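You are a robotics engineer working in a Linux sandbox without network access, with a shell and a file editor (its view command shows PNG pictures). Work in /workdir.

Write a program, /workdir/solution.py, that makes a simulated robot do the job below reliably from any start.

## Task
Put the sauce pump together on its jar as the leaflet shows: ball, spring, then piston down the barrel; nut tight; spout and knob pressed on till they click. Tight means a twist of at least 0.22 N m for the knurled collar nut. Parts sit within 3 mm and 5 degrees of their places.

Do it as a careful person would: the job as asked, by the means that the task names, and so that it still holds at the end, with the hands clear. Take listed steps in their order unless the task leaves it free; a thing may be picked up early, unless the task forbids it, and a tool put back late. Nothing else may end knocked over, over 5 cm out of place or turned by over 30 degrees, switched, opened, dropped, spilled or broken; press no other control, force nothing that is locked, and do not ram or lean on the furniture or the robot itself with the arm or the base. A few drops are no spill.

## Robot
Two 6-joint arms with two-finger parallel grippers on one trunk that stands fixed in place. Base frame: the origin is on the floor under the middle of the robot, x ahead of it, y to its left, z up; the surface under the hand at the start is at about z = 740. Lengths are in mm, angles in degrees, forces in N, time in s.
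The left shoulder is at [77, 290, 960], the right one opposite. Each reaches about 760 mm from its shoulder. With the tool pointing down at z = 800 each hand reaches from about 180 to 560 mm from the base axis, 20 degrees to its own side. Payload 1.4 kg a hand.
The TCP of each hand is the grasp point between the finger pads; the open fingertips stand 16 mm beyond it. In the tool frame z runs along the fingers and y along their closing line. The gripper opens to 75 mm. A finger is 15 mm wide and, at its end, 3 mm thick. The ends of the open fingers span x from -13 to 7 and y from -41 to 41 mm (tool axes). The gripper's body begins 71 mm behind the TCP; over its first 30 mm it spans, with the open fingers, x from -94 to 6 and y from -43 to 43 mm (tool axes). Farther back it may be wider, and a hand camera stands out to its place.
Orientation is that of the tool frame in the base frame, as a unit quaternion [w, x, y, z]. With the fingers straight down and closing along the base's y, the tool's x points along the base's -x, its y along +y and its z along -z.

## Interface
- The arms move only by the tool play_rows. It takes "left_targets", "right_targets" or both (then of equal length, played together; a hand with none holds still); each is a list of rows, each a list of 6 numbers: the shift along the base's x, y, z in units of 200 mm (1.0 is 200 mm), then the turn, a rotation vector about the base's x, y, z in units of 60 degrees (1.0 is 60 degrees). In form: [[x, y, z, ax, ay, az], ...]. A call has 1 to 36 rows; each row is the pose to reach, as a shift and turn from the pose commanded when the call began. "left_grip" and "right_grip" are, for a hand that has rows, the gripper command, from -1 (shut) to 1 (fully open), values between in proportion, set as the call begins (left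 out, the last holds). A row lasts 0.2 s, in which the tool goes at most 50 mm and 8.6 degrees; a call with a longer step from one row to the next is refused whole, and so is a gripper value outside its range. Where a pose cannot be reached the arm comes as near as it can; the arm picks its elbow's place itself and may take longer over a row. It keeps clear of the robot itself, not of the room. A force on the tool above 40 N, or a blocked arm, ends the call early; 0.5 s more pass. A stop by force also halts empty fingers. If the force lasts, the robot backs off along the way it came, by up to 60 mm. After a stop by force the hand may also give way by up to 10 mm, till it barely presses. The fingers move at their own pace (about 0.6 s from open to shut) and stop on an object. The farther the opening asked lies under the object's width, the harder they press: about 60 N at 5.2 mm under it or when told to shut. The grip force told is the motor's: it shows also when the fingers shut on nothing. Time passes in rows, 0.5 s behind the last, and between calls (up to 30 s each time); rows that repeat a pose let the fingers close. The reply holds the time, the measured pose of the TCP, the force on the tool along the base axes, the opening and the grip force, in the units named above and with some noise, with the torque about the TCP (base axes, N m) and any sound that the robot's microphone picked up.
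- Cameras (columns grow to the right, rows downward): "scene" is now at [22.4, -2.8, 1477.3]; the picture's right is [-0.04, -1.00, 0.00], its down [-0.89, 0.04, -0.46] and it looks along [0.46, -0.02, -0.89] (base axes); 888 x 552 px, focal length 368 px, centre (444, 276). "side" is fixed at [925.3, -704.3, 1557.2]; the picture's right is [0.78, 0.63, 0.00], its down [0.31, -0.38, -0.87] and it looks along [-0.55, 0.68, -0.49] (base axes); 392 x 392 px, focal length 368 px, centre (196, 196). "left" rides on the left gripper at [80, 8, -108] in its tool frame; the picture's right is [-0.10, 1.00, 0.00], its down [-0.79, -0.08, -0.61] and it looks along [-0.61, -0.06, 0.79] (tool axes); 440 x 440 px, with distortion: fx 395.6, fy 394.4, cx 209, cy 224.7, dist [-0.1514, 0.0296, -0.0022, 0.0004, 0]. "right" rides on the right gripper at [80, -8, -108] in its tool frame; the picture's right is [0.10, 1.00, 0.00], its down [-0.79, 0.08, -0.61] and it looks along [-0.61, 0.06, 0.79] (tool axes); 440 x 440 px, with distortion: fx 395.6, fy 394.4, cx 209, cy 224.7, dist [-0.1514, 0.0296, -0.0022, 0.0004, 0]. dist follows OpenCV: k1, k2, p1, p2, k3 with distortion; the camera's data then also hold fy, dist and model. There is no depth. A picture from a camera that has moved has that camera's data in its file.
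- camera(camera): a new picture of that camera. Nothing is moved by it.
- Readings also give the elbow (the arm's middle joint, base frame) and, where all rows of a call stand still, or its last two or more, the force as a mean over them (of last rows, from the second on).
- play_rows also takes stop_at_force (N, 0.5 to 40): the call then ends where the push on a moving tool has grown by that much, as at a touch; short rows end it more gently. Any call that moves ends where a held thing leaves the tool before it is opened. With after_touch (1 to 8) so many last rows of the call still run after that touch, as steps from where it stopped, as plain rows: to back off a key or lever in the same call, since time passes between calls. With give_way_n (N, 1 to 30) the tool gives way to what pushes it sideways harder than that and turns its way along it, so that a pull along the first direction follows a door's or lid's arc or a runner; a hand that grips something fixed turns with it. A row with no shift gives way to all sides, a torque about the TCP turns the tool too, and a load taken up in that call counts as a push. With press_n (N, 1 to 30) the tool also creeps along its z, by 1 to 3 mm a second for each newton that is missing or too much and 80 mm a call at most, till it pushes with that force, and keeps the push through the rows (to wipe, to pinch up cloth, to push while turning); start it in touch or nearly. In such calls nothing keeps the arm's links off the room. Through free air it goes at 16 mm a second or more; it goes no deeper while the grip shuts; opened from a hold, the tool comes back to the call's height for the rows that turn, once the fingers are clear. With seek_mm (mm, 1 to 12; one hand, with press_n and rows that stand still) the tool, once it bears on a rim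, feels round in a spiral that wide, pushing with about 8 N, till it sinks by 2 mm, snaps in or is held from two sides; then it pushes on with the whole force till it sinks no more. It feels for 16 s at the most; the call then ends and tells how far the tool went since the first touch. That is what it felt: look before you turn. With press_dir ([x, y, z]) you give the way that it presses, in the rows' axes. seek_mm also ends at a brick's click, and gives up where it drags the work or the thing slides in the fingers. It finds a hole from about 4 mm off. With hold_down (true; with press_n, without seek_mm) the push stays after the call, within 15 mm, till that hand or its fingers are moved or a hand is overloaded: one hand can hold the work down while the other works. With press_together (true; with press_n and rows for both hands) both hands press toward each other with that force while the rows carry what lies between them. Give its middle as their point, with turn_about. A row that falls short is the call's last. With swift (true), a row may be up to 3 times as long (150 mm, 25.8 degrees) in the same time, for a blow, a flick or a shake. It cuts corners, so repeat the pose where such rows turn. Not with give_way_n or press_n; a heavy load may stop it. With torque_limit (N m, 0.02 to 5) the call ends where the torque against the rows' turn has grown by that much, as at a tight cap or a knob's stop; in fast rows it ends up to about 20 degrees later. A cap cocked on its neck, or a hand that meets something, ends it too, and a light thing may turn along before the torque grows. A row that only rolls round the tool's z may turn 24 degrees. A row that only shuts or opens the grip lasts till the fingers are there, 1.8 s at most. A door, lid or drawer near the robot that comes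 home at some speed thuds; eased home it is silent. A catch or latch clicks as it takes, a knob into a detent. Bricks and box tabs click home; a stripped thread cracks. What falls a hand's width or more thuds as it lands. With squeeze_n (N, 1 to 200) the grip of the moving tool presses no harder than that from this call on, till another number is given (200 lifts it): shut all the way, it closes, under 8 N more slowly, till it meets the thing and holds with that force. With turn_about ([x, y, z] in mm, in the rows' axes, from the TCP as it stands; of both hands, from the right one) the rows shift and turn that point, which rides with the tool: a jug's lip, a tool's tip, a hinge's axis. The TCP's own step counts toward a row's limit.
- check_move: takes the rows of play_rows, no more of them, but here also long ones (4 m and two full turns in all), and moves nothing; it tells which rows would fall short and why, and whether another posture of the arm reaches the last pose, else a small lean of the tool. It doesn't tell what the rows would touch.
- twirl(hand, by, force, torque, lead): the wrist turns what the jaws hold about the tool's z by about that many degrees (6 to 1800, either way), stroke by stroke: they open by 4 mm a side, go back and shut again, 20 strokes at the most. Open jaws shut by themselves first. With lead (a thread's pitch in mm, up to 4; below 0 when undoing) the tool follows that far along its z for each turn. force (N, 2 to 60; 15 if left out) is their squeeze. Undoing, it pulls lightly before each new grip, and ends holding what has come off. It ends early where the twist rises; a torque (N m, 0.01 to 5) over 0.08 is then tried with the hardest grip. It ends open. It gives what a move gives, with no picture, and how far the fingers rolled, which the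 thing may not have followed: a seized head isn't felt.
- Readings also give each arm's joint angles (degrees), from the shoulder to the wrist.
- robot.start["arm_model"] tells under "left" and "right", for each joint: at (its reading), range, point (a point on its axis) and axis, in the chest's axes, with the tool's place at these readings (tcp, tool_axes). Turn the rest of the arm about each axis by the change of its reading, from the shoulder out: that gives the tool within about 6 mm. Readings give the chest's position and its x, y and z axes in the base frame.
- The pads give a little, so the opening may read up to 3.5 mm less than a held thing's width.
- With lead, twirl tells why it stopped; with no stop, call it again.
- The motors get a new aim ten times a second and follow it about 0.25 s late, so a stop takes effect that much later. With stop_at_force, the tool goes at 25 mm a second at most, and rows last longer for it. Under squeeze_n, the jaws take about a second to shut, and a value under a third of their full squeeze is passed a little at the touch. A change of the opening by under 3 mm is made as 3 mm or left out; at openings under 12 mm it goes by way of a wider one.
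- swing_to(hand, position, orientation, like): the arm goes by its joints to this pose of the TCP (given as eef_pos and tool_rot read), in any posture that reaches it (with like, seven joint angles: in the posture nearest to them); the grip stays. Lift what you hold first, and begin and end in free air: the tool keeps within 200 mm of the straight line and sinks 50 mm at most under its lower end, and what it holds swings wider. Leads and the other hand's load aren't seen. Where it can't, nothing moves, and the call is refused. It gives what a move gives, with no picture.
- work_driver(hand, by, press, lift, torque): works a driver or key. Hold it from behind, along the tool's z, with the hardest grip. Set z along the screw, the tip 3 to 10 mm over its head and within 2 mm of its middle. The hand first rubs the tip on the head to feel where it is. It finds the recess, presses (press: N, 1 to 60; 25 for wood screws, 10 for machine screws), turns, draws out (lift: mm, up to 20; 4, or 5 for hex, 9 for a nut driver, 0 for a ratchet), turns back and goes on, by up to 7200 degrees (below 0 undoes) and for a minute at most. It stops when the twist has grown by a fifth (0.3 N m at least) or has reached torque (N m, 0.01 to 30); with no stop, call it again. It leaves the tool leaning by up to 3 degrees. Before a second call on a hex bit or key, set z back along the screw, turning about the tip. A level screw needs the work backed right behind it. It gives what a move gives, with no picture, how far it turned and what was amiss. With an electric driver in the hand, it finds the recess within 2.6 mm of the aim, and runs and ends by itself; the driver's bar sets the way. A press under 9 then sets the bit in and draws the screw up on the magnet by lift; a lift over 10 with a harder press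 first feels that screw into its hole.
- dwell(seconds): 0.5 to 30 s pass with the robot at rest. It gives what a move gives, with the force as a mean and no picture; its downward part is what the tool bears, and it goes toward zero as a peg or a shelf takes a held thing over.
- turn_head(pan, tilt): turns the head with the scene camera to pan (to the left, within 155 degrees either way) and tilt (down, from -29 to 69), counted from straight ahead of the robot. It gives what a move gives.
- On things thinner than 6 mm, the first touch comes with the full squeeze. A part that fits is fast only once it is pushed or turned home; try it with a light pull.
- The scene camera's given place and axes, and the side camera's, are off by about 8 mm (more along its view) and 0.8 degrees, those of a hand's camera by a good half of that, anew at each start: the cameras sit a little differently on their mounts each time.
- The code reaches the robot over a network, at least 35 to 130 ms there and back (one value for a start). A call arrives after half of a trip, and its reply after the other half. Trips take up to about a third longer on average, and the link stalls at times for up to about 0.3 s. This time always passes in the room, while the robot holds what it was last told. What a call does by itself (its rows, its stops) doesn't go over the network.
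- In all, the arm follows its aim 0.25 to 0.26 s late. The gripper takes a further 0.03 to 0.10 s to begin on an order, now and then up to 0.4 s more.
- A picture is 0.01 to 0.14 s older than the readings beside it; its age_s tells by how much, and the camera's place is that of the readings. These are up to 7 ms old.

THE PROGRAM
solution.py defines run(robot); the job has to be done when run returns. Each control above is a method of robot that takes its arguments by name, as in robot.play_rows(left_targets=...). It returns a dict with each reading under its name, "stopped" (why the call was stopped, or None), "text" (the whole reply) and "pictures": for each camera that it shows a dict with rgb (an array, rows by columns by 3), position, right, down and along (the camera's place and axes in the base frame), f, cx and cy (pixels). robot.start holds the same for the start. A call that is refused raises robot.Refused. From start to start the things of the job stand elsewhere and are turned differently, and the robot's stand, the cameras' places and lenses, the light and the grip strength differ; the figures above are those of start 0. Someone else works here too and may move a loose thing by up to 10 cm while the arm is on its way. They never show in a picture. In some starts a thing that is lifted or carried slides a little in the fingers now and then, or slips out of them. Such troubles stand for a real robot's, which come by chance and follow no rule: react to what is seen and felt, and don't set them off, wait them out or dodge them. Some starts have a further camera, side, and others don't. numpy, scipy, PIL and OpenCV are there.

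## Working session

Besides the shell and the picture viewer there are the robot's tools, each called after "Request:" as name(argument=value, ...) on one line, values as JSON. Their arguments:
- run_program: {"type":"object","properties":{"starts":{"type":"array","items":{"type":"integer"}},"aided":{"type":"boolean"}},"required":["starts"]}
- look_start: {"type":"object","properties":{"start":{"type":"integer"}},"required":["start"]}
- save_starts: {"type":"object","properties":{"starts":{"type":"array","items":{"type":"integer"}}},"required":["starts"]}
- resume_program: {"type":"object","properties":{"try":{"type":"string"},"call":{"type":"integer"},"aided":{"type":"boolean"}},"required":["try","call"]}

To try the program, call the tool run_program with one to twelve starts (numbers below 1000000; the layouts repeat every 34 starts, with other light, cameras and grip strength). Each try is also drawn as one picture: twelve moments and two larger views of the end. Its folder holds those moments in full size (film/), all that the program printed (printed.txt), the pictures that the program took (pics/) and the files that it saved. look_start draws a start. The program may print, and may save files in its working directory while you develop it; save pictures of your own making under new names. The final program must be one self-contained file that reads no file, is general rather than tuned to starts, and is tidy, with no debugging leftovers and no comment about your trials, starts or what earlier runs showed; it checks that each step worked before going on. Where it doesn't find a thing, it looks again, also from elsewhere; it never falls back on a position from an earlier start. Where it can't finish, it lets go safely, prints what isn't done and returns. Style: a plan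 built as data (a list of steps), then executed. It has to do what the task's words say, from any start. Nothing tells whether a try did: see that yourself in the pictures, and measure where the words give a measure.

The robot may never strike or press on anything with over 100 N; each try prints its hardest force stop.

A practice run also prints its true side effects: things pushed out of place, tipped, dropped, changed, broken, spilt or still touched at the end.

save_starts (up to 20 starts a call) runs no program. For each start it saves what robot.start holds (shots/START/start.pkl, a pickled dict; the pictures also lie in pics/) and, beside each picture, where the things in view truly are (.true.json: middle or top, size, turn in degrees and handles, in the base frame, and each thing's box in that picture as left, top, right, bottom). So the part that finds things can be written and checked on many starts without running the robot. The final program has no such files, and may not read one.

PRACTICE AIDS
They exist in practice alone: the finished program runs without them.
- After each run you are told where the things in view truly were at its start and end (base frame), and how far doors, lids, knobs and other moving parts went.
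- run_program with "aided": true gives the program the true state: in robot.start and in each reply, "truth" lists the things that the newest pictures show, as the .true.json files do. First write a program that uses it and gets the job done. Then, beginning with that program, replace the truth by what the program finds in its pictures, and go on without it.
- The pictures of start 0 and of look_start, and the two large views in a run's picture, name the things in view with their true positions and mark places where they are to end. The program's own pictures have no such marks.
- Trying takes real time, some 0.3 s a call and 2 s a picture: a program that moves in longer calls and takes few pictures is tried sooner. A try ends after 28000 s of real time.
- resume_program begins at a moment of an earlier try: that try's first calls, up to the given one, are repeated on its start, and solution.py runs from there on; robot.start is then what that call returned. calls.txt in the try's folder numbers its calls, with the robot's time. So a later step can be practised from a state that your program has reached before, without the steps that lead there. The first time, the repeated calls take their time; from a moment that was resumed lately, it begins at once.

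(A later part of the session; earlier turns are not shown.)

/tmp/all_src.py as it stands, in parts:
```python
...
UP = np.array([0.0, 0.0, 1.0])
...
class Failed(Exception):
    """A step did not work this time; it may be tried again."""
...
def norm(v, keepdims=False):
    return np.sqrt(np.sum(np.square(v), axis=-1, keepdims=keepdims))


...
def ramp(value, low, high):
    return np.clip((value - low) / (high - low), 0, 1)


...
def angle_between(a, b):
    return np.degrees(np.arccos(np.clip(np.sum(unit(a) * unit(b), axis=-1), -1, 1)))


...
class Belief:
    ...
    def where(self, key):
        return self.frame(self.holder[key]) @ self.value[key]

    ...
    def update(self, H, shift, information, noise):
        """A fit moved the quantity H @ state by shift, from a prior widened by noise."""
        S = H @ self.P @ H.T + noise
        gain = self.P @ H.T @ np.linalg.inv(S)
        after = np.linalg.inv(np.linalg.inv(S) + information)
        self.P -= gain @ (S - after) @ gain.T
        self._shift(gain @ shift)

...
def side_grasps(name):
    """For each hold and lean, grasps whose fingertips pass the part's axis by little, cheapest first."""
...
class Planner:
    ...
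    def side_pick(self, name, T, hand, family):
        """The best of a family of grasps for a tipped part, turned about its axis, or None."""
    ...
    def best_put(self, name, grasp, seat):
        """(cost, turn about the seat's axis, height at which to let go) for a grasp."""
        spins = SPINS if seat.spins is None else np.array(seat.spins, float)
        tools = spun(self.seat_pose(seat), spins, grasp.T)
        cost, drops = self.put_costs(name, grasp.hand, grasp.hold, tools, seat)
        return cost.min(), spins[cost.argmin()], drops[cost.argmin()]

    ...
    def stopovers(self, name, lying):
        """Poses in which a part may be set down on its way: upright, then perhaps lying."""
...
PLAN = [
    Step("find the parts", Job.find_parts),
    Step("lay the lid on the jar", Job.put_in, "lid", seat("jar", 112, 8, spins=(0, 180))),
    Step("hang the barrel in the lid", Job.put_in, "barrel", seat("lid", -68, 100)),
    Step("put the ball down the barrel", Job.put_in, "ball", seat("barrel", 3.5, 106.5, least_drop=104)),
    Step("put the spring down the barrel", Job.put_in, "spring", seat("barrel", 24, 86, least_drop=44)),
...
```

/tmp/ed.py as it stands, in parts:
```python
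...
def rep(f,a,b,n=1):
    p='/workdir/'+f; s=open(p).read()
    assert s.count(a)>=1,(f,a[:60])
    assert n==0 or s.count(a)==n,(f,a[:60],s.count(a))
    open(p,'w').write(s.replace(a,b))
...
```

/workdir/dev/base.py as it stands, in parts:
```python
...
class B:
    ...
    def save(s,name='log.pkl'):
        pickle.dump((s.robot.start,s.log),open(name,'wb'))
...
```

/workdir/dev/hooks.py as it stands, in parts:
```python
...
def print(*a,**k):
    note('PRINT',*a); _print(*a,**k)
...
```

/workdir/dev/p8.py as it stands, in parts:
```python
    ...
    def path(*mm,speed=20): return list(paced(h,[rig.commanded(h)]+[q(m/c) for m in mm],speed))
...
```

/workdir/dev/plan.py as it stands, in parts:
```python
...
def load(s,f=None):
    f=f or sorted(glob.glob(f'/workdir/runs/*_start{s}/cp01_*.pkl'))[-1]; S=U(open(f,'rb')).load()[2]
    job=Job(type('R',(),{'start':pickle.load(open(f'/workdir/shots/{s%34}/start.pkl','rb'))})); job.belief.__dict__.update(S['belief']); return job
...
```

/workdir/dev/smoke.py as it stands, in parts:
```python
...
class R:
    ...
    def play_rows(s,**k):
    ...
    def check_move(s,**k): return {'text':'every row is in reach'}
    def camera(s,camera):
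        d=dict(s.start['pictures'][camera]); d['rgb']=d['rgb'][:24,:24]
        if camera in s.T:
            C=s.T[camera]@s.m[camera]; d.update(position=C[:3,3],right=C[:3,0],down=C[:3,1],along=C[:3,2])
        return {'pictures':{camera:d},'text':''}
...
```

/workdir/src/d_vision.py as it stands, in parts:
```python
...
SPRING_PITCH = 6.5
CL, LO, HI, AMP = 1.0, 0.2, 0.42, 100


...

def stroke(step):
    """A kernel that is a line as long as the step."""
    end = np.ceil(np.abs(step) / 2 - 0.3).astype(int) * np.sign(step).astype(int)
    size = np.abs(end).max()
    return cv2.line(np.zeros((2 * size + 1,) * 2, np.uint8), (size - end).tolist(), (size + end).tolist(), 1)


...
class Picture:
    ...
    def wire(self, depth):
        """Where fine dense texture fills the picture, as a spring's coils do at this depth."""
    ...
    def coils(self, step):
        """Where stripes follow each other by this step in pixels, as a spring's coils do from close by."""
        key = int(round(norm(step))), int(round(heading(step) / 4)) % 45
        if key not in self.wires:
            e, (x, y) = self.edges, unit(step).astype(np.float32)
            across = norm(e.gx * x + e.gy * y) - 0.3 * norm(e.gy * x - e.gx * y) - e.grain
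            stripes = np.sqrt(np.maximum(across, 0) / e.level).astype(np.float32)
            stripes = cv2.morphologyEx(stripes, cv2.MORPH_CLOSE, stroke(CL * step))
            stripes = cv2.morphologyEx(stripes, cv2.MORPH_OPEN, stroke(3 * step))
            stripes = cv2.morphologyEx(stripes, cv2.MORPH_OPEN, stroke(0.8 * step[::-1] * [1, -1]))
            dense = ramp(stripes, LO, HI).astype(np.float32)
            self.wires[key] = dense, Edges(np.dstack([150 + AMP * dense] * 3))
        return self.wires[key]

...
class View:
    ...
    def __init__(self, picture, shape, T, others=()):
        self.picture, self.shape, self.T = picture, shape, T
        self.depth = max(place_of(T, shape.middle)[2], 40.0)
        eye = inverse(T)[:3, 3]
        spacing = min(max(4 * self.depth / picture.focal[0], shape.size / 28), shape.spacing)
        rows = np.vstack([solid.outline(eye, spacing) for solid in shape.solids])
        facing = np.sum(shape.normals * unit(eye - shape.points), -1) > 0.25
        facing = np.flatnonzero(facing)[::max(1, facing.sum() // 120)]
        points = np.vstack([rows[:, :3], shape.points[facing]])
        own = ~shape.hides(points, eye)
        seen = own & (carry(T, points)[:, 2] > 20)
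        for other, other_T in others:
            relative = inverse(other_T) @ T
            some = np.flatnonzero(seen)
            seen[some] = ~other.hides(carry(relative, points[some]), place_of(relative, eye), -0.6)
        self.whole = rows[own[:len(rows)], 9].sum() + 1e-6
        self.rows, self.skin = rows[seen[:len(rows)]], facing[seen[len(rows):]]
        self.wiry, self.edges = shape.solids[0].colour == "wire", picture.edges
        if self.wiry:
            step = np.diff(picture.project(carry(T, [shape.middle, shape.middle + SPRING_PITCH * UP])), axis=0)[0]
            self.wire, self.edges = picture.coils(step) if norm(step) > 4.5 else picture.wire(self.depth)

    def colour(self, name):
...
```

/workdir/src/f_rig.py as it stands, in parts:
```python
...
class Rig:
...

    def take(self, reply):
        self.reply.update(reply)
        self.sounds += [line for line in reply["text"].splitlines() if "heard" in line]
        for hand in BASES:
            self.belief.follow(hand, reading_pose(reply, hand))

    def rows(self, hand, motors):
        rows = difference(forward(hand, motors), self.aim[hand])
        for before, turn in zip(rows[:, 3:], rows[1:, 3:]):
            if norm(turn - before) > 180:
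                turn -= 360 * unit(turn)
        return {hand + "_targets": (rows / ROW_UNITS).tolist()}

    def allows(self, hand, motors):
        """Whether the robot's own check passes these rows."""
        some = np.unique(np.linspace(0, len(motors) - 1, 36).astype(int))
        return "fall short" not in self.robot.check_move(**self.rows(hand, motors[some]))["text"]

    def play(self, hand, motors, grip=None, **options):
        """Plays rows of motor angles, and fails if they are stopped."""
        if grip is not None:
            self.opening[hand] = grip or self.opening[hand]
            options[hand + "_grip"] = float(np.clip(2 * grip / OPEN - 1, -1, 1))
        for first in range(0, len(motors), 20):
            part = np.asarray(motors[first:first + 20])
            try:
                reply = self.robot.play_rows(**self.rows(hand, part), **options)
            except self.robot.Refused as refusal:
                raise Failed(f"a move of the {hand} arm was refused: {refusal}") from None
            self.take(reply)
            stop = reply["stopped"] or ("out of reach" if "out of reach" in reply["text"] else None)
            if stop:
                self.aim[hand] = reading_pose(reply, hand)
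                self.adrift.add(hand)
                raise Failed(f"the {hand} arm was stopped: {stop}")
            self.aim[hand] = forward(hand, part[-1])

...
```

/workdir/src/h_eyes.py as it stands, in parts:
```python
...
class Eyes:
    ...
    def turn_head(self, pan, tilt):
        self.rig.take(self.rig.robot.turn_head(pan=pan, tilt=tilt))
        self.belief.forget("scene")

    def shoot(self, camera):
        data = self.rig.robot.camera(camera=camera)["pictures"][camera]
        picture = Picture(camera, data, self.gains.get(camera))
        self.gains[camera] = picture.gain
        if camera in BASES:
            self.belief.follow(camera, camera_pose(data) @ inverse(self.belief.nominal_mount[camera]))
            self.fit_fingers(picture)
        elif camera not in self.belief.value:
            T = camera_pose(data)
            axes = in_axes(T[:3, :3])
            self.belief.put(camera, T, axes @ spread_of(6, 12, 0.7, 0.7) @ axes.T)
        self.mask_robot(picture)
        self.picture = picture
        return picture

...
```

```bash
cd /workdir && cat src/h_scout.py src/g_space.py; cat dev/p8.py | head -60
```

```text
# ---------------------------------------------------------------- making sure

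PARTS = ("lid", "nut", "bush", "knob", "piston", "barrel", "spout", "spring", "ball")
HEAD_POSES = [(0, 62), (18, 54), (-18, 54), (0, 44)]
OVER_ALL = 885.0  # a tool at this height passes over any part that stands on the board
CONVINCING = {"ball": 0.55, "spring": 0.66}
LABEL = np.array(list(itertools.product([65], np.linspace(-32, 32, 12), np.linspace(48, 86, 8))))


class Scout:
    """Finds each thing and makes sure of it by a close look from another side."""

    def __init__(self, eyes):
        self.eyes, self.finder = eyes, Finder(eyes)
        self.belief, self.space = eyes.belief, eyes.space
        self.found_from = {}  # for things not yet made sure of: the camera and its place
        self.label = 0.0      # evidence that the label is on the jar's +x side

    def middle(self, name):
        return place_of(self.belief.where(name), SHAPES[name].middle)

    def find(self, picture, name, near=None):
        found = self.finder.find(picture, name, near)
        if found:
            self.eyes.sure.discard(name)
            self.found_from[name] = picture.camera, self.belief.where(picture.camera)[:3, 3]
        return found

    def expect_kept(self, name):
        """Takes a part to be on its fixture until a close look tells."""
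        self.belief.put(name, KEPT[name][1], spread_of(0.3, 0.3, 1, 2), KEPT[name][0])
        self.found_from[name] = "scene", self.belief.where("scene")[:3, 3]
        return True

    def overview(self):
        """The fits in a picture of the head camera, with the arms out of its view."""
        for hand in BASES:
            self.space.park(hand)
        return self.eyes.look("scene")

    def look_at(self, point, near, far, radius, hands=None, **wishes):
        """A hand camera's picture of a point, or None if no hand gets to see it."""
        floor = 0.0 if self.eyes.sure.issuperset(PARTS) else OVER_ALL
        for hand in hands or sorted(BASES, key=lambda hand: norm(BASES[hand] - point)):
            if self.space.load(hand):
                continue
            self.space.park(OTHER[hand])
            goals = self.eyes.viewpoints(hand, point, near, far, radius, floor=floor, **wishes)
            if self.space.travel_to_any(hand, goals):
                self.eyes.look(hand)
                for name in list(self.found_from):
                    self.check(self.eyes.picture, name)
                return self.eyes.picture
        return None

    def check(self, picture, name):
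        """Makes sure of a thing if this picture bears out the one it was found in."""
        camera, place = self.found_from[name]
        T, middle, eye = self.belief.where(name), self.middle(name), self.belief.where(picture.camera)[:3, 3]
        doubtful = self.belief.holder[name] is None and self.finder.doubtful(name, T)
        if (doubtful and camera == "scene") or angle_between(eye - middle, place - middle) < 22:
            return
        if norm(eye - middle) > 420 or self.eyes.in_sight(picture, name) < 0.55:
            return
        if self.eyes.sees(self.eyes.track(picture, [name], CONVINCING.get(name, 0.7)), name):
            del self.found_from[name]
            self.eyes.sure.add(name)
            T = self.belief.where(name)
            if doubtful and tilt_of(T) < 4 and name not in STANDING:
                floor = min(BOARD_Z, TABLE_Z, key=lambda z: abs(z - T[2, 3]))
                residual = [floor - T[2, 3], *rotvec(turn_onto(T[:3, 2], UP))[:2]]
                self.belief.insist(self.belief.jacobian(name, T[:3, 3])[2:5], residual, [0.6, 1.0, 1.0])
            self.lay_flat(name)
            note("sure", name, self.middle(name), tilt_of(self.belief.where(name)))

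    def lay_flat(self, name):
        """Takes in that both ends of a lying part rest on the table or the board, if they nearly do."""
        lying = abs(tilt_of(self.belief.where(name)) - 90) < 20
        for z, radius in LYING_ON.get(name, ()) if lying else ():
            T = self.belief.where(name)
            point = place_of(T, z * UP - radius * unit(T[2, :3] * [1, 1, 0]))
            gap = point[2] - (BOARD_Z if self.finder.off_board(point[None])[0] < 0 else TABLE_Z)
            if -8 < gap < 4.5:
                self.belief.insist(self.belief.jacobian(name, point)[2:3], np.array([-gap]), [0.5])

    def confirm(self, name):
        """Looks at a thing from close by until two views agree; forgets it if they do not."""
        misses = 0
        for _ in range(5):
            if name in self.eyes.sure or misses == 2:
                break
            point = self.middle(name)
            picture = self.look_at(point, 240, 380, SHAPES[name].radius, pitch=45 + 15 * misses,
                                   apart=point - self.found_from[name][1])
            if picture is None:
                break
            if name not in self.eyes.sure and not self.find(picture, name, (point, 100)):
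                self.found_from[name] = self.found_from[name][0], self.belief.where(picture.camera)[:3, 3]
                misses += 1
        if name not in self.eyes.sure:
            self.lose(name)
        return name in self.eyes.sure

    def lose(self, name):
        self.eyes.sure.discard(name)
        self.found_from.pop(name, None)
        self.belief.forget(name)

    def search_pictures(self, last):
        """The overview, then close pictures: first of the last known place and of what is hidden."""
        self.overview()
        yield self.eyes.picture
        grid = itertools.product((-175, 0, 175), np.linspace(-450, 450, 7), [10])
        spots = carry(self.belief.where("board"), list(grid))
        eye = self.belief.where("scene")[:3, 3]
        jar = self.middle("jar")
        behind_jar = eye + (jar + 45 * UP - eye) * (BOARD_Z - eye[2]) / (jar[2] + 45 - eye[2])
        spots = sorted(spots, key=lambda spot: spot[0] if last is None else norm(spot - last))
        first = [] if last is None else [np.r_[last[:2], BOARD_Z + 15]]
        for spot in first + [behind_jar + 25 * UP] + spots:
            picture = self.look_at(spot, 300, 440, 40, pitch=60, apart=spot - eye)
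            if picture is not None:
                yield picture

    def locate(self, name, last=None):
        """Finds a thing anew."""
        if last is None and name in self.belief.value:
            last = self.middle(name)
        self.lose(name)
        if name in KEPT and self.expect_kept(name) and self.confirm(name):
            return
        for picture in self.search_pictures(last):
            if self.find(picture, name) and self.confirm(name):
                return
        raise Failed(f"the {name} was not found")

    def recheck(self, name, hand):
        """Makes sure of a thing that a hand has just put down."""
        self.eyes.sure.discard(name)
        T = self.belief.where(name)
        self.belief.loosen(name, self.finder.freedom(name, T))
        self.found_from[name] = hand, self.middle(name) + 300 * UP
        if not self.confirm(name):
            self.locate(name, T[:3, 3])

    def follow_jar(self):
        """Finds the jar again, with what is on it, after it has been moved."""
        for spread in (spread_of(8, 0, 0, 4), spread_of(40, 0, 0, 10), spread_of(20, 0, 0, 40)):
            self.belief.loosen("jar", spread)
            self.eyes.sure.discard("jar")
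            self.overview()
            if self.eyes.sees(self.eyes.track(self.eyes.picture, ["jar"], 0.72), "jar"):
                self.eyes.sure.add("jar")
                return
        raise Failed("the jar was not found")

    def review(self, names):
        """Finds again the jar, and those of these loose parts that are no longer in their places."""
        def missing(fits):
            gone = [name for name, fit in fits.items() if fit.share > 0.5 and fit.matched < 0.45]
            return [name for name in ("jar", *names)
                    if name not in self.eyes.sure or (name in gone and name != "ball")]

        for name in missing(self.eyes.look("scene")) and missing(self.overview()):
            if name == "jar":
                self.follow_jar()
            else:
                self.locate(name)

    def read_label(self, picture):
        T = self.belief.relative("jar", picture.camera)[0]
        dark = np.maximum(picture.colours["black"], picture.colours["brown"])
        for side in (1, -1):
            points = carry(T, LABEL * [side, 1, 1])
            facing = side * T[:3, 0] @ unit(-points.mean(0))
            uv = picture.project(points)
            seen = picture.shows(uv, points[:, 2])
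            for other, X in self.eyes.hiders("jar", picture.camera):
                seen &= ~other.hides(carry(inverse(X), points), inverse(X)[:3, 3], 2)
            if facing > 0.18 and seen.mean() > 0.4:
                u, v = np.rint(uv[seen]).astype(int).T
                self.label += side * facing * seen.mean() * (dark[v, u].mean() - picture.ground[v, u].mean())

    def find_label(self):
        """Turns the estimate of the jar so that its x axis points through the label."""
        for side, hand in itertools.product((1, -1), BASES):
            if abs(self.label) < 0.25:
                jar = self.belief.where("jar")
                point = place_of(jar, LABEL.mean(0) * [side, 1, 1])
                picture = self.look_at(point, 240, 400, 30, [hand], pitch=35, apart=jar[:3, 1])
                if picture is not None:
                    self.read_label(picture)
        note("label", self.label)
        if abs(self.label) < 0.1:
            raise Failed("the jar's label was not seen")
        if self.label < 0:
            self.belief.value["jar"] = self.belief.value["jar"] @ pose(about(2, 180.0))
            self.label = -self.label

    def find_workplace(self):
        """The overview in which the board, the leaflet and the jar have been found."""
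        for hand in BASES:
            self.space.park(hand)
        for pan, tilt in HEAD_POSES:
            self.eyes.turn_head(pan, tilt)
            self.eyes.look("scene")
            picture = self.eyes.picture
            if "board" not in self.eyes.sure and self.finder.find_board(picture):
                self.eyes.sure.update(("board", *FIXTURES))
            for name in ("leaflet", "jar"):
                if "board" in self.eyes.sure and name not in self.eyes.sure and self.finder.find(picture, name):
                    self.eyes.sure.add(name)
            if self.eyes.sure.issuperset(("leaflet", "jar")):
                break
        if "jar" not in self.eyes.sure:
            raise Failed("the jar on its board was not found")
        return picture

    def survey(self):
        """Finds everything; the first close looks also tell how the arms are bent."""
        picture = self.find_workplace()
        self.read_label(picture)
        for name in sorted(PARTS, key=lambda name: name not in KEPT):
            if name in KEPT:
                self.expect_kept(name)
            else:
                self.find(picture, name)
        for hand, landmark in (("left", "ring"), ("right", "stand")):
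            for name, pitch in (("jar", 40), (landmark, 60)):
                picture = self.look_at(self.middle(name), 260, 400, SHAPES[name].radius, [hand], pitch=pitch)
                if picture is not None:
                    self.read_label(picture)
        self.find_label()
        for name in sorted(self.found_from, key=lambda name: self.middle(name)[1]):
            self.confirm(name)
        for name in PARTS:
            if name not in self.eyes.sure:
                self.locate(name)


# ---------------------------------------------------------------- free space

ROOMY = 25.0  # clearances are not measured beyond this


def cloud_clearance(clouds, T, obstacles):
    """For each tool pose, the least distance of the clouds from the obstacles."""
    best = np.full(len(T), ROOMY)
    centres, radii = np.array([c.centre for c in clouds]), np.array([c.radius for c in clouds])
    for shape, X, extra in obstacles:
        relative = inverse(X) @ T
        bounds = shape.distance(carry(relative, centres)) - radii - extra
        for cloud, bound in zip(clouds, bounds.T):
            some = np.flatnonzero((bound < best) & (best > -3))
            if len(some):
                d = shape.distance(carry(relative[some], cloud.points)).min(1) - cloud.padding - extra
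                best[some] = np.minimum(best[some], d)
    return best


def parked(hand):
    """Motor angles that keep an arm beside the board and out of the head camera's view."""
    turn = about(2, 68.0 if hand == "left" else -68.0)
    return solve(hand, pose(turn @ DOWN, BASES[hand] + turn @ [290, 0, 40]))[0]


class Space:
    """Tells where an arm can be, and finds its ways."""

    def __init__(self, rig):
        self.rig, self.belief = rig, rig.belief
        self.random = np.random.RandomState(1)

    def things(self):
        return [name for name in SHAPES if name in self.belief.value]

    def obstacles(self, hand=None, without=()):
        """The room as (shape, pose, extra distance to keep), less what the hand holds."""
        found = [(TABLE, pose(), 0.0)]
        for name in self.things():
            if name not in without and (hand is None or self.belief.holder[name] != hand):
                found.append((SHAPES[name], self.belief.where(name), 9.0 * (name == "leaflet")))
        return found

    def arm_obstacles(self, hand, motors=None):
        points, axes, T = self.belief.arm_at(hand, self.belief.links[hand] if motors is None else motors)
        return [(Boxes(gripper_pieces(self.rig.gap(hand))), T, 12.0),
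                (Balls(link_balls(points, axes), LINKS[:, 2]), pose(), 12.0)]

    def load(self, hand):
        return [Cloud(carry(self.belief.value[name], SHAPES[name].points))
                for name in self.things() if self.belief.holder[name] == hand]

    def clearance(self, hand, motors, clouds, obstacles):
        """For motor angles, the least distance of the arm and its clouds from anything."""
        points, axes, T = self.belief.arm_at(hand, motors)
        best = cloud_clearance(clouds, T, obstacles)
        balls = link_balls(points, axes)[:, 6:]
        for shape, X, extra in obstacles:
            best = np.minimum(best, (shape.distance(carry(inverse(X), balls)) - LINKS[6:, 2]).min(1) - extra)
        # The robot judges its distance from itself by its readings.
        points, axes, T = chain(hand, motors)
        own = Boxes(gripper_pieces(OPEN)[4:]).distance(carry(inverse(T), link_balls(points, axes)))
        own = np.minimum((own - LINKS[:, 2])[:, :FAR_FROM_HAND].min(1),
                         cloud_clearance(clouds, T, [(TRUNK, pose(), 0.0)]))
        return np.where(own < 1, np.minimum(best, own - 1), np.minimum(best, own + 12))

    def route(self, hand, goal, margin=14.0):
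        """A path of motor angles to the goal that keeps clear of everything, or None."""
        start = self.rig.commanded(hand)
        clouds = gripper_clouds(self.rig.gap(hand)) + self.load(hand)
        obstacles = self.obstacles(hand) + self.arm_obstacles(OTHER[hand])
        ends = np.array([start, goal])
        at_ends = self.clearance(hand, ends, clouds, obstacles)
        places = self.belief.arm_at(hand, ends)[2]

        def free(a, b):
            count = int(max(np.abs(b - a) @ [0.8, 0.8, 0.6, 0.4, 0.4, 0.2], 3))
            motors = np.linspace(a, b, count)[1:]
            for some in (motors[::5], motors):
                away = norm(forward(hand, some)[:, None, :3, 3] - forward(hand, ends)[:, :3, 3])
                need = np.minimum(margin, np.min(at_ends - 1.5 + 0.15 * away, 1))
                if (self.clearance(hand, some, clouds, obstacles) < need).any():
                    return False
            return True

        def way_out(motors, T):
            """The end itself, then poses above and behind it that are reached freely."""
            yield motors
            back = -T[:3, 2]
            for offset in (50 * UP, 50 * back, 110 * UP, 110 * unit(back + UP), 170 * unit(back + UP)):
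                q, room = self.belief.motors_for(hand, shifted(T, offset))
                if room > 1 and free(motors, q):
                    yield q

        if free(start, goal):
            return [goal]
        outs, ins = list(way_out(start, places[0])), list(way_out(goal, places[1]))
        pairs = sorted(itertools.product(range(len(outs)), range(len(ins))), key=sum)
        for i, j in pairs[1:]:
            if free(outs[i], ins[j]):
                return [outs[i], ins[j], goal]
        for tries in range(160):
            a, b = outs[self.random.randint(len(outs))], ins[self.random.randint(len(ins))]
            lift = self.random.uniform(0, 1) * np.array([0, -25, -10, 10, 0, 0])
            wander = self.random.randn(6) * np.array([15, 10, 15, 15, 5, 25]) * min(1.5, 0.3 + tries / 50)
            via = [c + lift + wander for c in ((a + 0.2 * (b - a), b + 0.2 * (a - b)) if tries % 2 else [(a + b) / 2])]
            if room_of(np.array(via)).min() > 2 and all(map(free, [a, *via], [*via, b])):
                return [a, *via, b, goal]
        return None

    def travel(self, hand, goal, **options):
        """Moves an arm to the motor angles by a free way."""
        if np.abs(goal - self.rig.commanded(hand)).max() < 0.05:
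            return
        for margin in (14.0, 22.0, 6.0):
            path = self.route(hand, goal, margin)
            if path and self.rig.allows(hand, paced(hand, [self.rig.commanded(hand), *path], 42)):
                for leg in path:
                    if np.abs(leg - self.rig.commanded(hand)).max() > 0.05:
                        self.rig.go(hand, [leg], hold=int(leg is goal), **options)
                return
        raise NoWay(f"no free way for the {hand} arm")

    def travel_to_any(self, hand, goals):
        """Moves an arm to one of the first goals; tells whether it could."""
        for goal in itertools.islice(goals, 0, 16, 4):
            try:
                self.travel(hand, goal)
                return True
            except NoWay:
                continue
        return False

    def park(self, hand):
        try:
            self.travel(hand, parked(hand))
        except NoWay:
            self.travel(OTHER[hand], parked(OTHER[hand]))
            self.travel(hand, parked(hand))

    def reach(self, hand, tools):
        """Travels to the first tool pose, with the other arm out of the way of them all."""
        motors, other = self.belief.motors_for(hand, np.array(tools))[0], OTHER[hand]
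        clouds = gripper_clouds(OPEN) + self.load(hand)
        if (self.clearance(hand, motors, clouds, self.arm_obstacles(other)).min() < 24
                or self.route(hand, motors[0], 22.0) is None):
            self.park(other)
        try:
            self.travel(hand, motors[0])
        except NoWay:
            self.park(other)
            self.travel(hand, motors[0])


LAST=[0]
def run(robot):
    rig=Rig(robot); b=rig.belief; h='right'; sp=Space(rig)
    def raw(motors,**k):
        LAST[0]=forward(h,motors[-1]); r=robot.play_rows(**rig.rows(h,np.array(motors)),**k); rig.take(r)
        rig.aim[h]=reading_pose(r,h) if r['stopped'] else forward(h,motors[-1])
        return r
    R=about(2,18.)@about(1,-36.)@DOWN
    rig.set_gap(h,0,200)
    rig.go(h,[solve(h,pose(R,[600,-125,950]))[0]]); rig.go(h,[solve(h,pose(R,[600,-125,800]))[0]])
    r=raw(paced(h,[rig.commanded(h),solve(h,pose(R,[600,-125,750]))[0]],4))
    print('touch',r['stopped'],r[h+'_eef_pos'])
    rest=solve(h,reading_pose(r,h))[0]; p=place_of(b.tool(h),[5,0,16])
    q=lambda F: rig.pushing(h,rest,p,F)
    off=lambda F: norm(difference(forward(h,q(F)),forward(h,rest))[:3])
    c=off(25)/25; print('mm/N',c)
    def tell(tag,r): print(tag,(r['stopped'] or '')[:52],np.round(r[h+'_ft_force'],1),np.round(r[h+'_eef_pos'],1),np.round(norm(difference(LAST[0],reading_pose(r,h)).reshape(2,3)),1))
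    def path(*mm,speed=20): return list(paced(h,[rig.commanded(h)]+[q(m/c) for m in mm],speed))
    for mm in (90,105,112,117,122,127,132,137,142,150,160):
        P=path(mm); r=raw(P+[P[-1]]*4); tell('step %d rows %d+4'%(mm,len(P)),r)
        if r['stopped']: break
    raw(path(5))
    raw(path(100)); P=path(175,speed=15); r=raw(P+[P[-1]]*8); tell('ramp150 rows %d+8'%len(P),r)
    raw(path(5))
    raw(path(100,speed=10)); r=raw([q(m/c) for m in (125,150,175,175,175,150,125,100)]); tell('pulse',r)
    raw(path(5))
    raw(path(100,speed=10)); r=raw([q(m/c) for m in (125,150,175)]); tell('up only',r)
    r=robot.dwell(seconds=0.5); tell('dwell',r); rig.take(r)
    raw(path(5))
    r=raw(path(100)); tell('pre',r)
    r=raw([rig.commanded(h)]*10,press_n=30,press_dir=[0,0,-1]); tell('press_n',r); print(r['text'][-300:])
    r=robot.dwell(seconds=0.5); tell('dwell',r); rig.take(r)
    r=raw([rig.commanded(h)]*2); tell('still',r)
    raw(path(5))
    rig.rise(h,100)
```

```bash
cd /workdir && grep -h -E "press|heard" runs/026_start115/log.txt | tail -22 | cut -c1-170; cat dev/ed.py; cat dev/sm.sh; ls runs | tail -20
```

```text
[173] REPLY play_rows None heard: thud
[449] #### STEP 9 press the spout on, over the label t 916.5 real 1821
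[487] press 6 [ 1.5  0.7 -0.9 -0.3 -0.1  0.2] [-3.8 -4.7  0.4]
[488] press 10 [ 1.4  0.3 -1.6 -0.4 -0.2  0.2] [-0.5  0.  10.2]
[489] press 14 [ 1.4  0.9 -2.6 -0.4 -0.4  0.1] [-0.9 -1.9 11.3]
[490] REPLY play_rows None heard: snap
[490] press 18 [ 2.7  1.5 -4.3 -0.8 -0.7  0.2] [-0.6  0.2 16.5]
[491] pressed [ 1.4  0.9 -0.4 -0.3 -0.2  0.2] [-1.4 -1.  -1.3]
[495] #### STEP 10 press the knob on t 998.1 real 1971
[531] press 6 [  -0.2   -0.5   -0.    -0.4    0.2 -131.8] [ 1.9 -2.   7.2]
[532] press 10 [   0.4   -0.6   -0.8   -0.4    0.2 -131.8] [0.3 0.3 8.6]
[533] press 14 [   1.1   -0.6   -1.6   -0.4    0.2 -131.8] [-0.8  1.  10.1]
[534] press 18 [   2.2   -0.6   -2.5   -0.6    0.2 -132. ] [ 0.4 -1.1 16.8]
[535] REPLY play_rows None heard: snap
[535] press 23 [   3.1   -0.9   -4.2   -1.     0.3 -131.9] [ 0.1  0.  19.7]
[536] pressed [   0.2    0.1   -0.    -0.2    0.1 -131.8] [-0.6  0.4 -1.4]
import sys
def rep(f,a,b,n=1):
    p='/workdir/'+f; s=open(p).read()
    assert s.count(a)>=1,(f,a[:60])
    assert n==0 or s.count(a)==n,(f,a[:60],s.count(a))
    open(p,'w').write(s.replace(a,b))
def between(f,a,b,new):
    p='/workdir/'+f; s=open(p).read(); i=s.index(a); j=s.index(b,i) if b else len(s)
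    open(p,'w').write(s[:i]+new+s[j:])
#!/bin/bash
# offline planning on surveyed layouts
cd /workdir
one(){ s=$1; f=$(ls -t /workdir/runs/*_start$s/cp01_*.pkl 2>/dev/null | head -1); echo "S$s $(python3 dev/smoke.py $s $f 2>&1 | tr '\n' ' ' | sed -E 's/ lean / L/g; s/\.0 / /g; s/== //g; s/(ball|lid) (left|right) [0-2]\.[0-9]+ L[0-9]+ w [0-9.]+ to [a-z]+;//g; s/ w [0-9.]+ to (jar|lid|barrel|piston|spout);/;/g; s/left/l/g; s/right/r/g' | python3 -c "
import sys,re
s=sys.stdin.read(); print(re.sub(r'([a-z ,]+: [^:]*? )\1+',r'\1',s)[:420])")"; }
export -f one
echo "$@" | tr ' ' '\n' | xargs -P 2 -I{} bash -c 'one {}'
024_start30
024_start32
024_start33
024_start5
024_start9
025_start11
025_start2
025_start33
025_start7
026_start107
026_start115
026_start118
026_start120
026_start124
026_start128
026_start132
026_start134
027_start0
028_start0
029_start0
```

```bash
cd /workdir && awk '/STEP 9/,0' runs/026_start132/log.txt | cut -c1-175 | head -70
```

```text
[621] #### STEP 9 press the spout on, over the label t 1266.2 real 2100
[622] pic 148 scene jar 0.89/0 lid 0.90/4 board 0.94/0 nut 0.88/2 ring 0.89/0 spout 0.87/0 knob 0.87/0 tee 0.89/1 peg 0.88/1 leaflet 0.93/0
[622] == spout right 0.92 lean 20.0 w 26 to None
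[626] pic 149 right board 0.87/0 spout 0.70/3
[628] pic 150 right board 0.84/0 spout 0.73/3
[633] at grasp spout [-0.6  0.1 -1.6 -0.1  0.1 -0.1]
[634] gap 25.2 51.7
[636] pic 151 right board 0.84/0
[636] load right 0.73 0.78
[636] pic 151 right spout 0.73/17
[636] in hand [-2.6 -0.1 -0.7 -0.3  2.1 -0.3] 25.2
[642] pic 152 right board 0.91/1 knob 0.83/1
[642] load right 0.81 0.81
[642] pic 152 right spout 0.81/13
[642] in hand [-3.7  0.1  0.8 -0.3  1.7 -0.4] 25.2
[644] pic 153 right board 0.89/0 knob 0.80/2
[644] load right 0.8 0.8
[644] pic 153 right spout 0.80/8
[644] in hand [-4.3  0.2  1.9 -0.4  1.8 -0.4] 25.2
[645] set down [-0.6 -0.4 -0.3 -0.2  0.2  0. ] [0.2 0.1 0.6]
[650] pic 154 right jar 0.92/0 board 0.92/1 knob 0.85/1
[650] pic 154 right spout 0.86/12
[650] sure spout [353.7 -47.2 764.9] 3.95
[651] pic 155 scene board 0.94/0 ring 0.91/0 tee 0.89/2 peg 0.88/1 leaflet 0.94/0
[651] == spout left 1.18 lean 28.0 w 26 to piston
[660] pic 156 left board 0.89/1 spout 0.77/18 knob 0.82/4
[662] pic 157 left board 0.85/0 spout 0.72/10
[665] at grasp spout [-0.2  0.4 -0.1  0.1  0.1  0.1]
[666] gap 24.8 52.2
[668] pic 158 left board 0.90/0 knob 0.80/1
[668] load left 0.69 0.67
[668] pic 158 left spout 0.69/18
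[668] in hand [-1.  -0.4  0.3 -1.1  2.3  1.2] 24.8
[676] pic 159 left board 0.86/1 nut 0.87/2 bush 0.61/3 piston 0.86/2 knob 0.87/0
[676] load left 0.69 0.7
[676] pic 159 left spout 0.69/12
[677] pic 160 right lid 0.75/1 board 0.85/0 nut 0.85/4 bush 0.73/2 piston 0.83/3 leaflet 0.92/2
[677] load right 0.54 0.6
[677] pic 160 right !spout 0.54/56
[677] in hand [-1.5 -0.5  1.1 -1.4  3.2  0.3] 24.5
[677] miss [ 1.3  0.8 21.6  1.2  1.2  0.9]
[683] pic 161 left board 0.87/0 nut 0.89/1 bush 0.84/4 piston 0.80/5 knob 0.85/0
[683] load left 0.65 0.68
[683] pic 161 left spout 0.65/1
[684] pic 162 right lid 0.74/1 board 0.86/0 nut 0.86/1 bush 0.70/6 piston 0.80/4 leaflet 0.91/2
[684] load right 0.47 0.75
[684] pic 162 right spout 0.75/24
[684] in hand [  3.1   0.1 -10.4 -10.1   5.9 -11. ] 24.8
[684] miss [-1.8  9.5  7.3  3.3 -0.7 14.2]
[688] pic 163 left board 0.74/1 nut 0.91/0 bush 0.85/3 piston 0.77/3 knob 0.83/0
[688] load left 0.33 0.69
[688] pic 163 left !spout 0.33/21
[689] pic 164 right lid 0.73/3 board 0.86/0 nut 0.85/2 bush 0.71/4 piston 0.78/5 leaflet 0.90/2
[689] load right 0.72 0.76
[689] pic 164 right spout 0.72/17
[689] in hand [  2.6   0.5 -10.7 -11.6   4.7 -11.4] 24.8
[689] miss [ 0.3 -0.5  0.9 -0.9 -1.1  1.1]
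[690] entry [-0.4 -0.1  8.9  0.5  0.3  1. ] [-1.7  0.5  0. ] drop 0.0
[691] down [-0.3 -1.7  6.1  0.4  0.9  0.2] [ 2.9 -1.3  3.6]
[692] wiggle [ 0.3 -0.9  5.6  0.3  1.   0.2] [-2.3  1.4  2.6]
[693] wiggle [ 0.3 -1.4  5.2  0.2  1.   0.2] [-2.8  1.4  2.4]
[694] wiggle [ 0.3 -0.8  4.7  0.3  1.2  0.2] [ 1.5 -0.6  6.4]
[699] pic 165 left board 0.73/0 nut 0.90/1 bush 0.82/3 piston 0.87/1 knob 0.85/3
[699] load left 0.38 0.59
[699] pic 165 left !spout 0.38/18
[700] pic 166 right lid 0.73/2 nut 0.80/1 bush 0.78/3 piston 0.82/2 leaflet 0.92/5
[700] load right 0.6 0.6
[700] pic 166 right !spout 0.60/1
[700] in hand [  2.7   0.5 -10.7 -11.6   4.7 -11.4] 24.8
[700] miss [-0.2  1.9  8.4 -0.3  0.5  0.1]
```

```bash
cd /workdir && cat > /tmp/e1.py <<'EOF'
exec(open('/workdir/dev/ed.py').read())
rep('src/d_vision.py','CL, LO, HI, AMP = 1.0, 0.2, 0.42, 100\n','')
rep('src/d_vision.py','stroke(CL * step)','stroke(step)')
rep('src/d_vision.py','ramp(stripes, LO, HI)','ramp(stripes, 0.1, 0.55)')
rep('src/d_vision.py','150 + AMP * dense','150 + 100 * dense')
rep('src/d_vision.py','''            self.wire, self.edges = picture.coils(step) if norm(step) > 4.5 else picture.wire(self.depth)
''','''            from_the_side = 38 < angle_between(eye - shape.middle, UP) < 142
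            self.wire, self.edges = picture.coils(step) if from_the_side and norm(step) > 4.5 else picture.wire(self.depth)
''')
# sounds from every reply
rep('src/f_rig.py','''    def take(self, reply):
        self.reply.update(reply)
        self.sounds += [line for line in reply["text"].splitlines() if "heard" in line]
''','''    def ask(self, control, **arguments):
        """Calls one of the robot's controls, and keeps what its microphone has picked up."""
        try:
            reply = getattr(self.robot, control)(**arguments)
        except self.robot.Refused as refusal:
            raise Failed(f"{control} was refused: {refusal}") from None
        self.sounds += [line for line in reply["text"].splitlines() if "heard" in line]
        return reply

    def take(self, reply):
        self.reply.update(reply)
''')
rep('src/f_rig.py','self.robot.check_move(**self.rows(hand, motors[some]))','self.ask("check_move", **self.rows(hand, motors[some]))')
rep('src/f_rig.py','''            try:
                reply = self.robot.play_rows(**self.rows(hand, part), **options)
            except self.robot.Refused as refusal:
                raise Failed(f"a move of the {hand} arm was refused: {refusal}") from None
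''','''            reply = self.ask("play_rows", **self.rows(hand, part), **options)
''')
rep('src/h_eyes.py','self.rig.robot.turn_head(pan=pan, tilt=tilt)','self.rig.ask("turn_head", pan=pan, tilt=tilt)')
rep('src/h_eyes.py','self.rig.robot.camera(camera=camera)','self.rig.ask("camera", camera=camera)')
EOF
python3 /tmp/e1.py; grep -n "robot\." src/*.py | grep -v "^src/f_rig" | head; grep -n -B3 -A12 "no grasp" runs/026_start134/log.txt | cut -c1-200 | head -50; ls runs/026_start134/ | grep cp; cat dev/why2.py
```

```text
310-[359] down [ -0.9   0.5  40.7   0.3  -0.1 -24. ] [ 2.7 -1.3  0.9]
311-[361] #### STEP 5 put the piston down the barrel t 704.0 real 1109
312-[362] pic 101 scene jar 0.90/5 lid 0.85/1 board 0.93/1 nut 0.92/0 ring 0.92/0 barrel 0.81/2 bush 0.88/3 spout 0.83/2 knob 0.88/0 tee 0.88/1 peg 0.88/1 leaflet 0.91/1
313:[362] PRINT put the piston down the barrel: no grasp takes the piston to its place
314-[365] pic 102 scene jar 0.91/4 lid 0.85/1 board 0.93/1 nut 0.92/0 ring 0.92/0 barrel 0.81/3 bush 0.88/3 spout 0.83/2 knob 0.88/0 tee 0.88/1 peg 0.88/1 leaflet 0.91/1
315:[365] PRINT put the piston down the barrel: no grasp takes the piston to its place
316-[368] pic 103 scene jar 0.91/4 lid 0.85/1 board 0.93/1 nut 0.92/0 ring 0.92/0 barrel 0.81/2 bush 0.88/3 spout 0.84/2 knob 0.88/0 tee 0.88/1 peg 0.88/1 leaflet 0.91/1
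317:[368] PRINT put the piston down the barrel: no grasp takes the piston to its place
318-[371] pic 104 scene jar 0.90/4 lid 0.85/1 board 0.93/1 nut 0.92/0 ring 0.92/0 barrel 0.81/1 bush 0.88/3 spout 0.83/2 knob 0.88/0 tee 0.88/1 peg 0.88/1 leaflet 0.92/1
319:[371] PRINT put the piston down the barrel: no grasp takes the piston to its place
320-[374] pic 105 scene jar 0.90/3 lid 0.85/1 board 0.93/1 nut 0.92/0 ring 0.92/0 barrel 0.82/2 bush 0.88/3 spout 0.82/1 knob 0.88/0 tee 0.88/1 peg 0.88/1 leaflet 0.92/1
321:[374] PRINT put the piston down the barrel: no grasp takes the piston to its place
322-[377] pic 106 scene jar 0.91/4 lid 0.85/1 board 0.93/1 nut 0.92/0 ring 0.92/0 barrel 0.83/1 bush 0.88/2 spout 0.83/1 knob 0.88/0 tee 0.88/1 peg 0.88/1 leaflet 0.92/1
323:[377] PRINT put the piston down the barrel: no grasp takes the piston to its place
324-[380] pic 107 scene jar 0.90/3 lid 0.85/1 board 0.93/1 nut 0.92/0 ring 0.92/0 barrel 0.83/1 bush 0.88/2 spout 0.83/1 knob 0.88/0 tee 0.88/1 peg 0.88/1 leaflet 0.92/1
325:[380] PRINT put the piston down the barrel: no grasp takes the piston to its place
326-[386] PRINT not done: from put the piston down the barrel
327-[386] END t 787.1 real 1250
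cp01_163.pkl
cp02_211.pkl
cp03_281.pkl
cp04_324.pkl
cp05_361.pkl
import sys
A=sys.argv[1:]; sys.argv=sys.argv[:1]
exec(open('/workdir/dev/plan.py').read())
rs=np.random.RandomState(0)
for a in A:
    s,n=a.split(':'); s=int(s); job=load(s); b=job.belief; job.scout.lay_flat(n); T=b.where(n); pl=job.planner
    print('S',s,n,'jar',b.where('jar')[:2,3].round())
    obs=job.space.obstacles(without=(n,))+[(SHAPES[n],T,0.)]; names=['table']+[x for x in job.space.things() if x!=n]+['own']
    for dmax in (0,35,50):
      for hold in SIDE_HOLDS[n]:
        def tools(x):  # lean, spin, delta, depth, along
            R=about(1,-x[:,0])@DOWN; side=np.sign(x[:,0]); tip=(FINGERTIP@np.swapaxes(R,1,2)); k=np.argmax(tip[:,:,0]*side[:,None],1); tp=tip[np.arange(len(x)),k]; mid=tip.mean(1)
            G=pose(R,np.c_[side*x[:,3]-tp[:,0],0*side,-(0.5*tp[:,2]+.5*mid[:,2])+ (R[:,2,2]*4)])
            return T@pose(about(2,x[:,1]+heading(T[2,:3])),np.outer(x[:,4],UP))@pose(about(0,x[:,2]))@G
        def score(x,h):
            t=tools(x); room=np.min([b.motors_for(h,shifted(t,z*UP))[1] for z in (0,30)],0); sc=np.minimum(room,0)-10+np.minimum(room,2); ok=room>2
            if ok.any(): sc[ok]=pl.clearances(h,t[ok],[0,14],hold.width+12+dmax*.45,obs)
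            return sc
        best=(-99,)
        for h in BASES:
            N=1500; sg=rs.choice([-1,1],N); lo=np.array([35,-45,-dmax,4,hold.low+4]); hi=np.array([145,45,dmax,7,hold.high-4.])
            u=rs.uniform(lo,hi,(N,5)); mk=lambda u,sg: np.c_[u[:,0]*sg,u[:,1]+180*(sg>0),u[:,2:]]
            sc=score(mk(u,sg),h)
            for it in range(5):
                e=np.argsort(-sc)[:12]; u=np.vstack([u[e],np.clip(np.repeat(u[e],10,0)+rs.randn(120,5)*(hi-lo)*.12*.7**it,lo,hi)]); sg=np.r_[sg[e],np.repeat(sg[e],10)]; sc=score(mk(u,sg),h)
            i=sc.argmax()
            if sc[i]>best[0]: best=(sc[i],h,mk(u,sg)[i])
        if best[0]>-3:
            t=tools(best[2][None]); per=[pl.clearances(best[1],t,[0,14],hold.width+12+dmax*.45,[o])[0] for o in obs]; k=np.argsort(per)[:2]
            print('  d%d hold %d: %.1f'%(dmax,hold.low,best[0]),best[1],best[2].round(),'room %.0f'%b.motors_for(best[1],t)[1][0],[(names[j],float(round(per[j],1))) for j in k],[int(cloud_clearance([c],t,[obs[k[0]]])[0]) for c in gripper_clouds(hold.width+12+dmax*.45)],flush=True)
```

```bash
cd /workdir && cat dev/plan.py; grep -E "TRUTH" runs/026_start134/log.txt | head -9 | cut -c1-150; python3 - <<'EOF'
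from PIL import Image
im=Image.open('/workdir/shots/32/pics/000_scene.png') if __import__('os').path.exists('/workdir/shots/32/pics/000_scene.png') else None
import glob
f=sorted(glob.glob('/workdir/runs/026_start134/o10[0-9]_scene.jpg'))[0]; print(f)
im=Image.open(f); print(im.size); im.crop((400,250,1400,950)).save('/workdir/v/a.png')
EOF
```

```text
# plan only the tipped parts of surveyed layouts: plan.py starts...
exec(open('/workdir/dev/lib.py').read())
import os
def note(*a): pass
class U(pickle.Unpickler):
    def find_class(s,m,n):
        try: return super().find_class(m,n)
        except Exception: return globals()[n]
def load(s,f=None):
    f=f or sorted(glob.glob(f'/workdir/runs/*_start{s}/cp01_*.pkl'))[-1]; S=U(open(f,'rb')).load()[2]
    job=Job(type('R',(),{'start':pickle.load(open(f'/workdir/shots/{s%34}/start.pkl','rb'))})); job.belief.__dict__.update(S['belief']); return job
if __name__=='__main__':
  for s in map(int,sys.argv[1:]):
    job=load(s); b=job.belief
    for st in PLAN[1:]:
        n=st.part
        if not n or st.action is Job.screw_tight: continue
        if n in LYING and abs(tilt_of(b.where(n))-90)<20: job.scout.lay_flat(n)
        if tilt_of(b.where(n))>8:
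            t=time.time(); out='S%d %s %s tilt %.0f dir %.0f:'%(s,n,job.scout.middle(n).round(),tilt_of(b.where(n)),heading(b.where(n)[:3,2]))
            for k in range(4):
                try: g,stop=job.planner.next_move(n,st.seat)
                except Failed as e: out+=' FAIL'; break
                tool=b.where(n)@g.T
                out+=' | %s %.1f lean %.0f s%.0f vert %.0f sw %.0f -> %s'%(g.hand[0],g.cost,angle_between(g.T[:3,2],-UP)*(1 if g.T[2,0]<=1e-6 else -1),(g.hold.low+g.hold.high)/2,angle_between(tool[:3,2],-UP),g.swing,stop.holder or ('lie%.0f'%heading(stop.T[:3,2]) if tilt_of(stop.T)>30 else 'stand')+str(stop.T[:2,3].round()))
                if stop.holder: break
                b.place(n,stop.T,np.eye(6))
            print(out,'%.0fs'%(time.time()-t),flush=True)
        b.place(n,job.planner.seat_pose(st.seat),np.eye(6),st.seat.holder,st.seat.holder)
[163] TRUTH lid [449.0, 468.0, 766.0] [750.0, 782.0] yaw 124.0 tilt 0 belief [448.2 475.5 766. ] 750.0 124.13 0.03
[163] TRUTH nut [372.0, -141.0, 765.0] [750.0, 781.0] yaw 161.0 tilt 0 belief [ 376.1 -134.8  765.5] 750.04 89.99 0.04
[163] TRUTH bush [231.0, 200.0, 756.0] [732.0, 779.0] yaw 159.0 tilt 32 belief [232.6 205.  755.2] 744.76 -4.26 30.94
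[163] TRUTH knob [265.0, -331.0, 756.0] [737.0, 775.0] yaw 123.0 tilt 23 belief [ 270.4 -326.2  755.4] 746.34 90.13 22.99
[163] TRUTH piston [613.0, 184.0, 749.0] [729.0, 769.0] yaw -93.0 tilt 95 belief [614.8 192.5 749.4] 753.33 181.9 95.2
[163] TRUTH barrel [543.0, 235.0, 768.0] [736.0, 800.0] yaw 12.0 tilt 87 belief [544.1 243.6 768. ] 765.18 99.7 87.05
[163] TRUTH spout [446.0, -224.0, 779.0] [758.0, 799.0] yaw -70.0 tilt 0 belief [ 451.  -217.3  780. ] 759.88 -69.48 1.53
[163] TRUTH spring [366.0, 352.0, 782.0] [750.0, 814.0] yaw -69.0 tilt 0 belief [365.8 358.7 781.6] 749.53 89.99 0.01
[163] TRUTH ball [315.0, 260.0, 772.0] [765.0, 780.0] yaw -90.0 tilt 0 belief [315.8 266.2 771.9] 764.42 92.23 0.43
/workdir/runs/026_start134/o101_scene.jpg
(1776, 1104)
```

View /workdir/v/a.png

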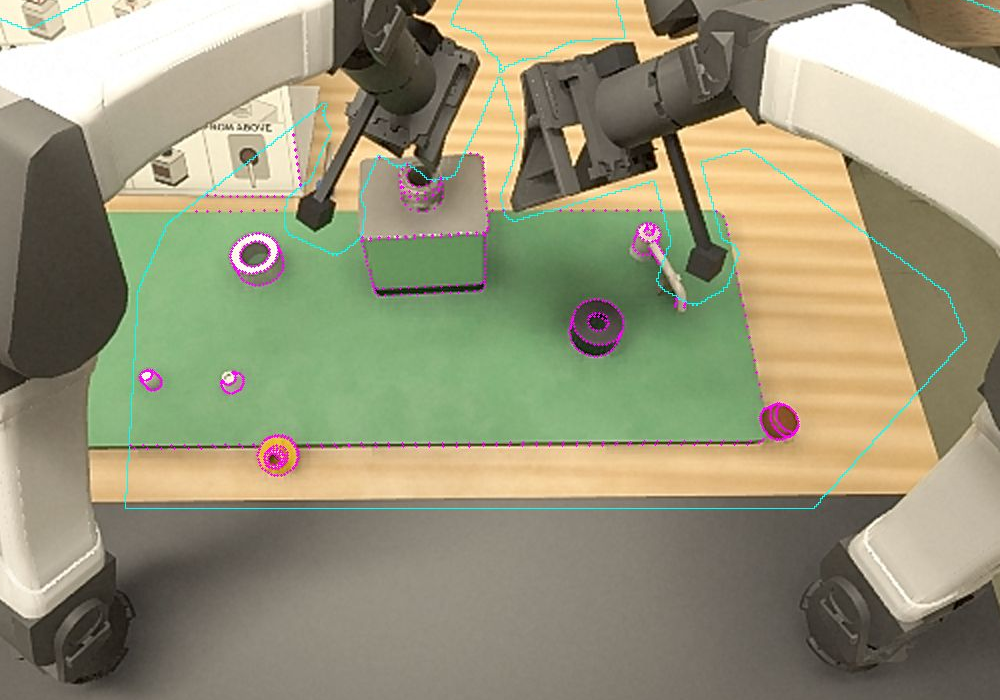

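```bash
cd /workdir && cat > /tmp/w.py <<'EOF'
import sys; sys.argv=sys.argv[:1]
__name__='x'
exec(open('/workdir/dev/plan.py').read())
job=load(134,'/workdir/runs/026_start134/cp05_361.pkl'); b=job.belief; pl=job.planner; n='piston'
T=b.where(n); print(T.round(2)); print('leaflet',b.where('leaflet').round(2)[:3]); print('board',b.where('board').round(2)[:3])
t=time.time()
for fam in side_grasps(n):
    for h in ['left']:
        g=pl.side_pick(n,T,h,fam)
        if g: print(h,'hold',g.hold.low,'lean %.0f'%angle_between(g.T[:3,2],-UP),'cost %.1f'%g.cost,'swing',g.swing,'put %.1f'%pl.best_put(n,g,PLAN[5].seat)[0],[round(pl.best_put(n,g,s)[0],1) for s in list(pl.stopovers(n,True))[:14]])
print(time.time()-t)
EOF
python3 /tmp/w.py
```

```text
[[ -0.02   0.08   1.   571.82]
 [  1.    -0.01   0.02 191.91]
 [  0.01   1.    -0.08 752.69]
 [  0.     0.     0.     1.  ]]
leaflet [[  1.    -0.     0.   575.52]
 [  0.     1.    -0.   433.86]
 [ -0.     0.     1.   741.1 ]]
board [[  1.    -0.01   0.   397.37]
 [  0.01   1.    -0.   106.85]
 [ -0.     0.     1.   749.96]]
3.2438347339630127
```

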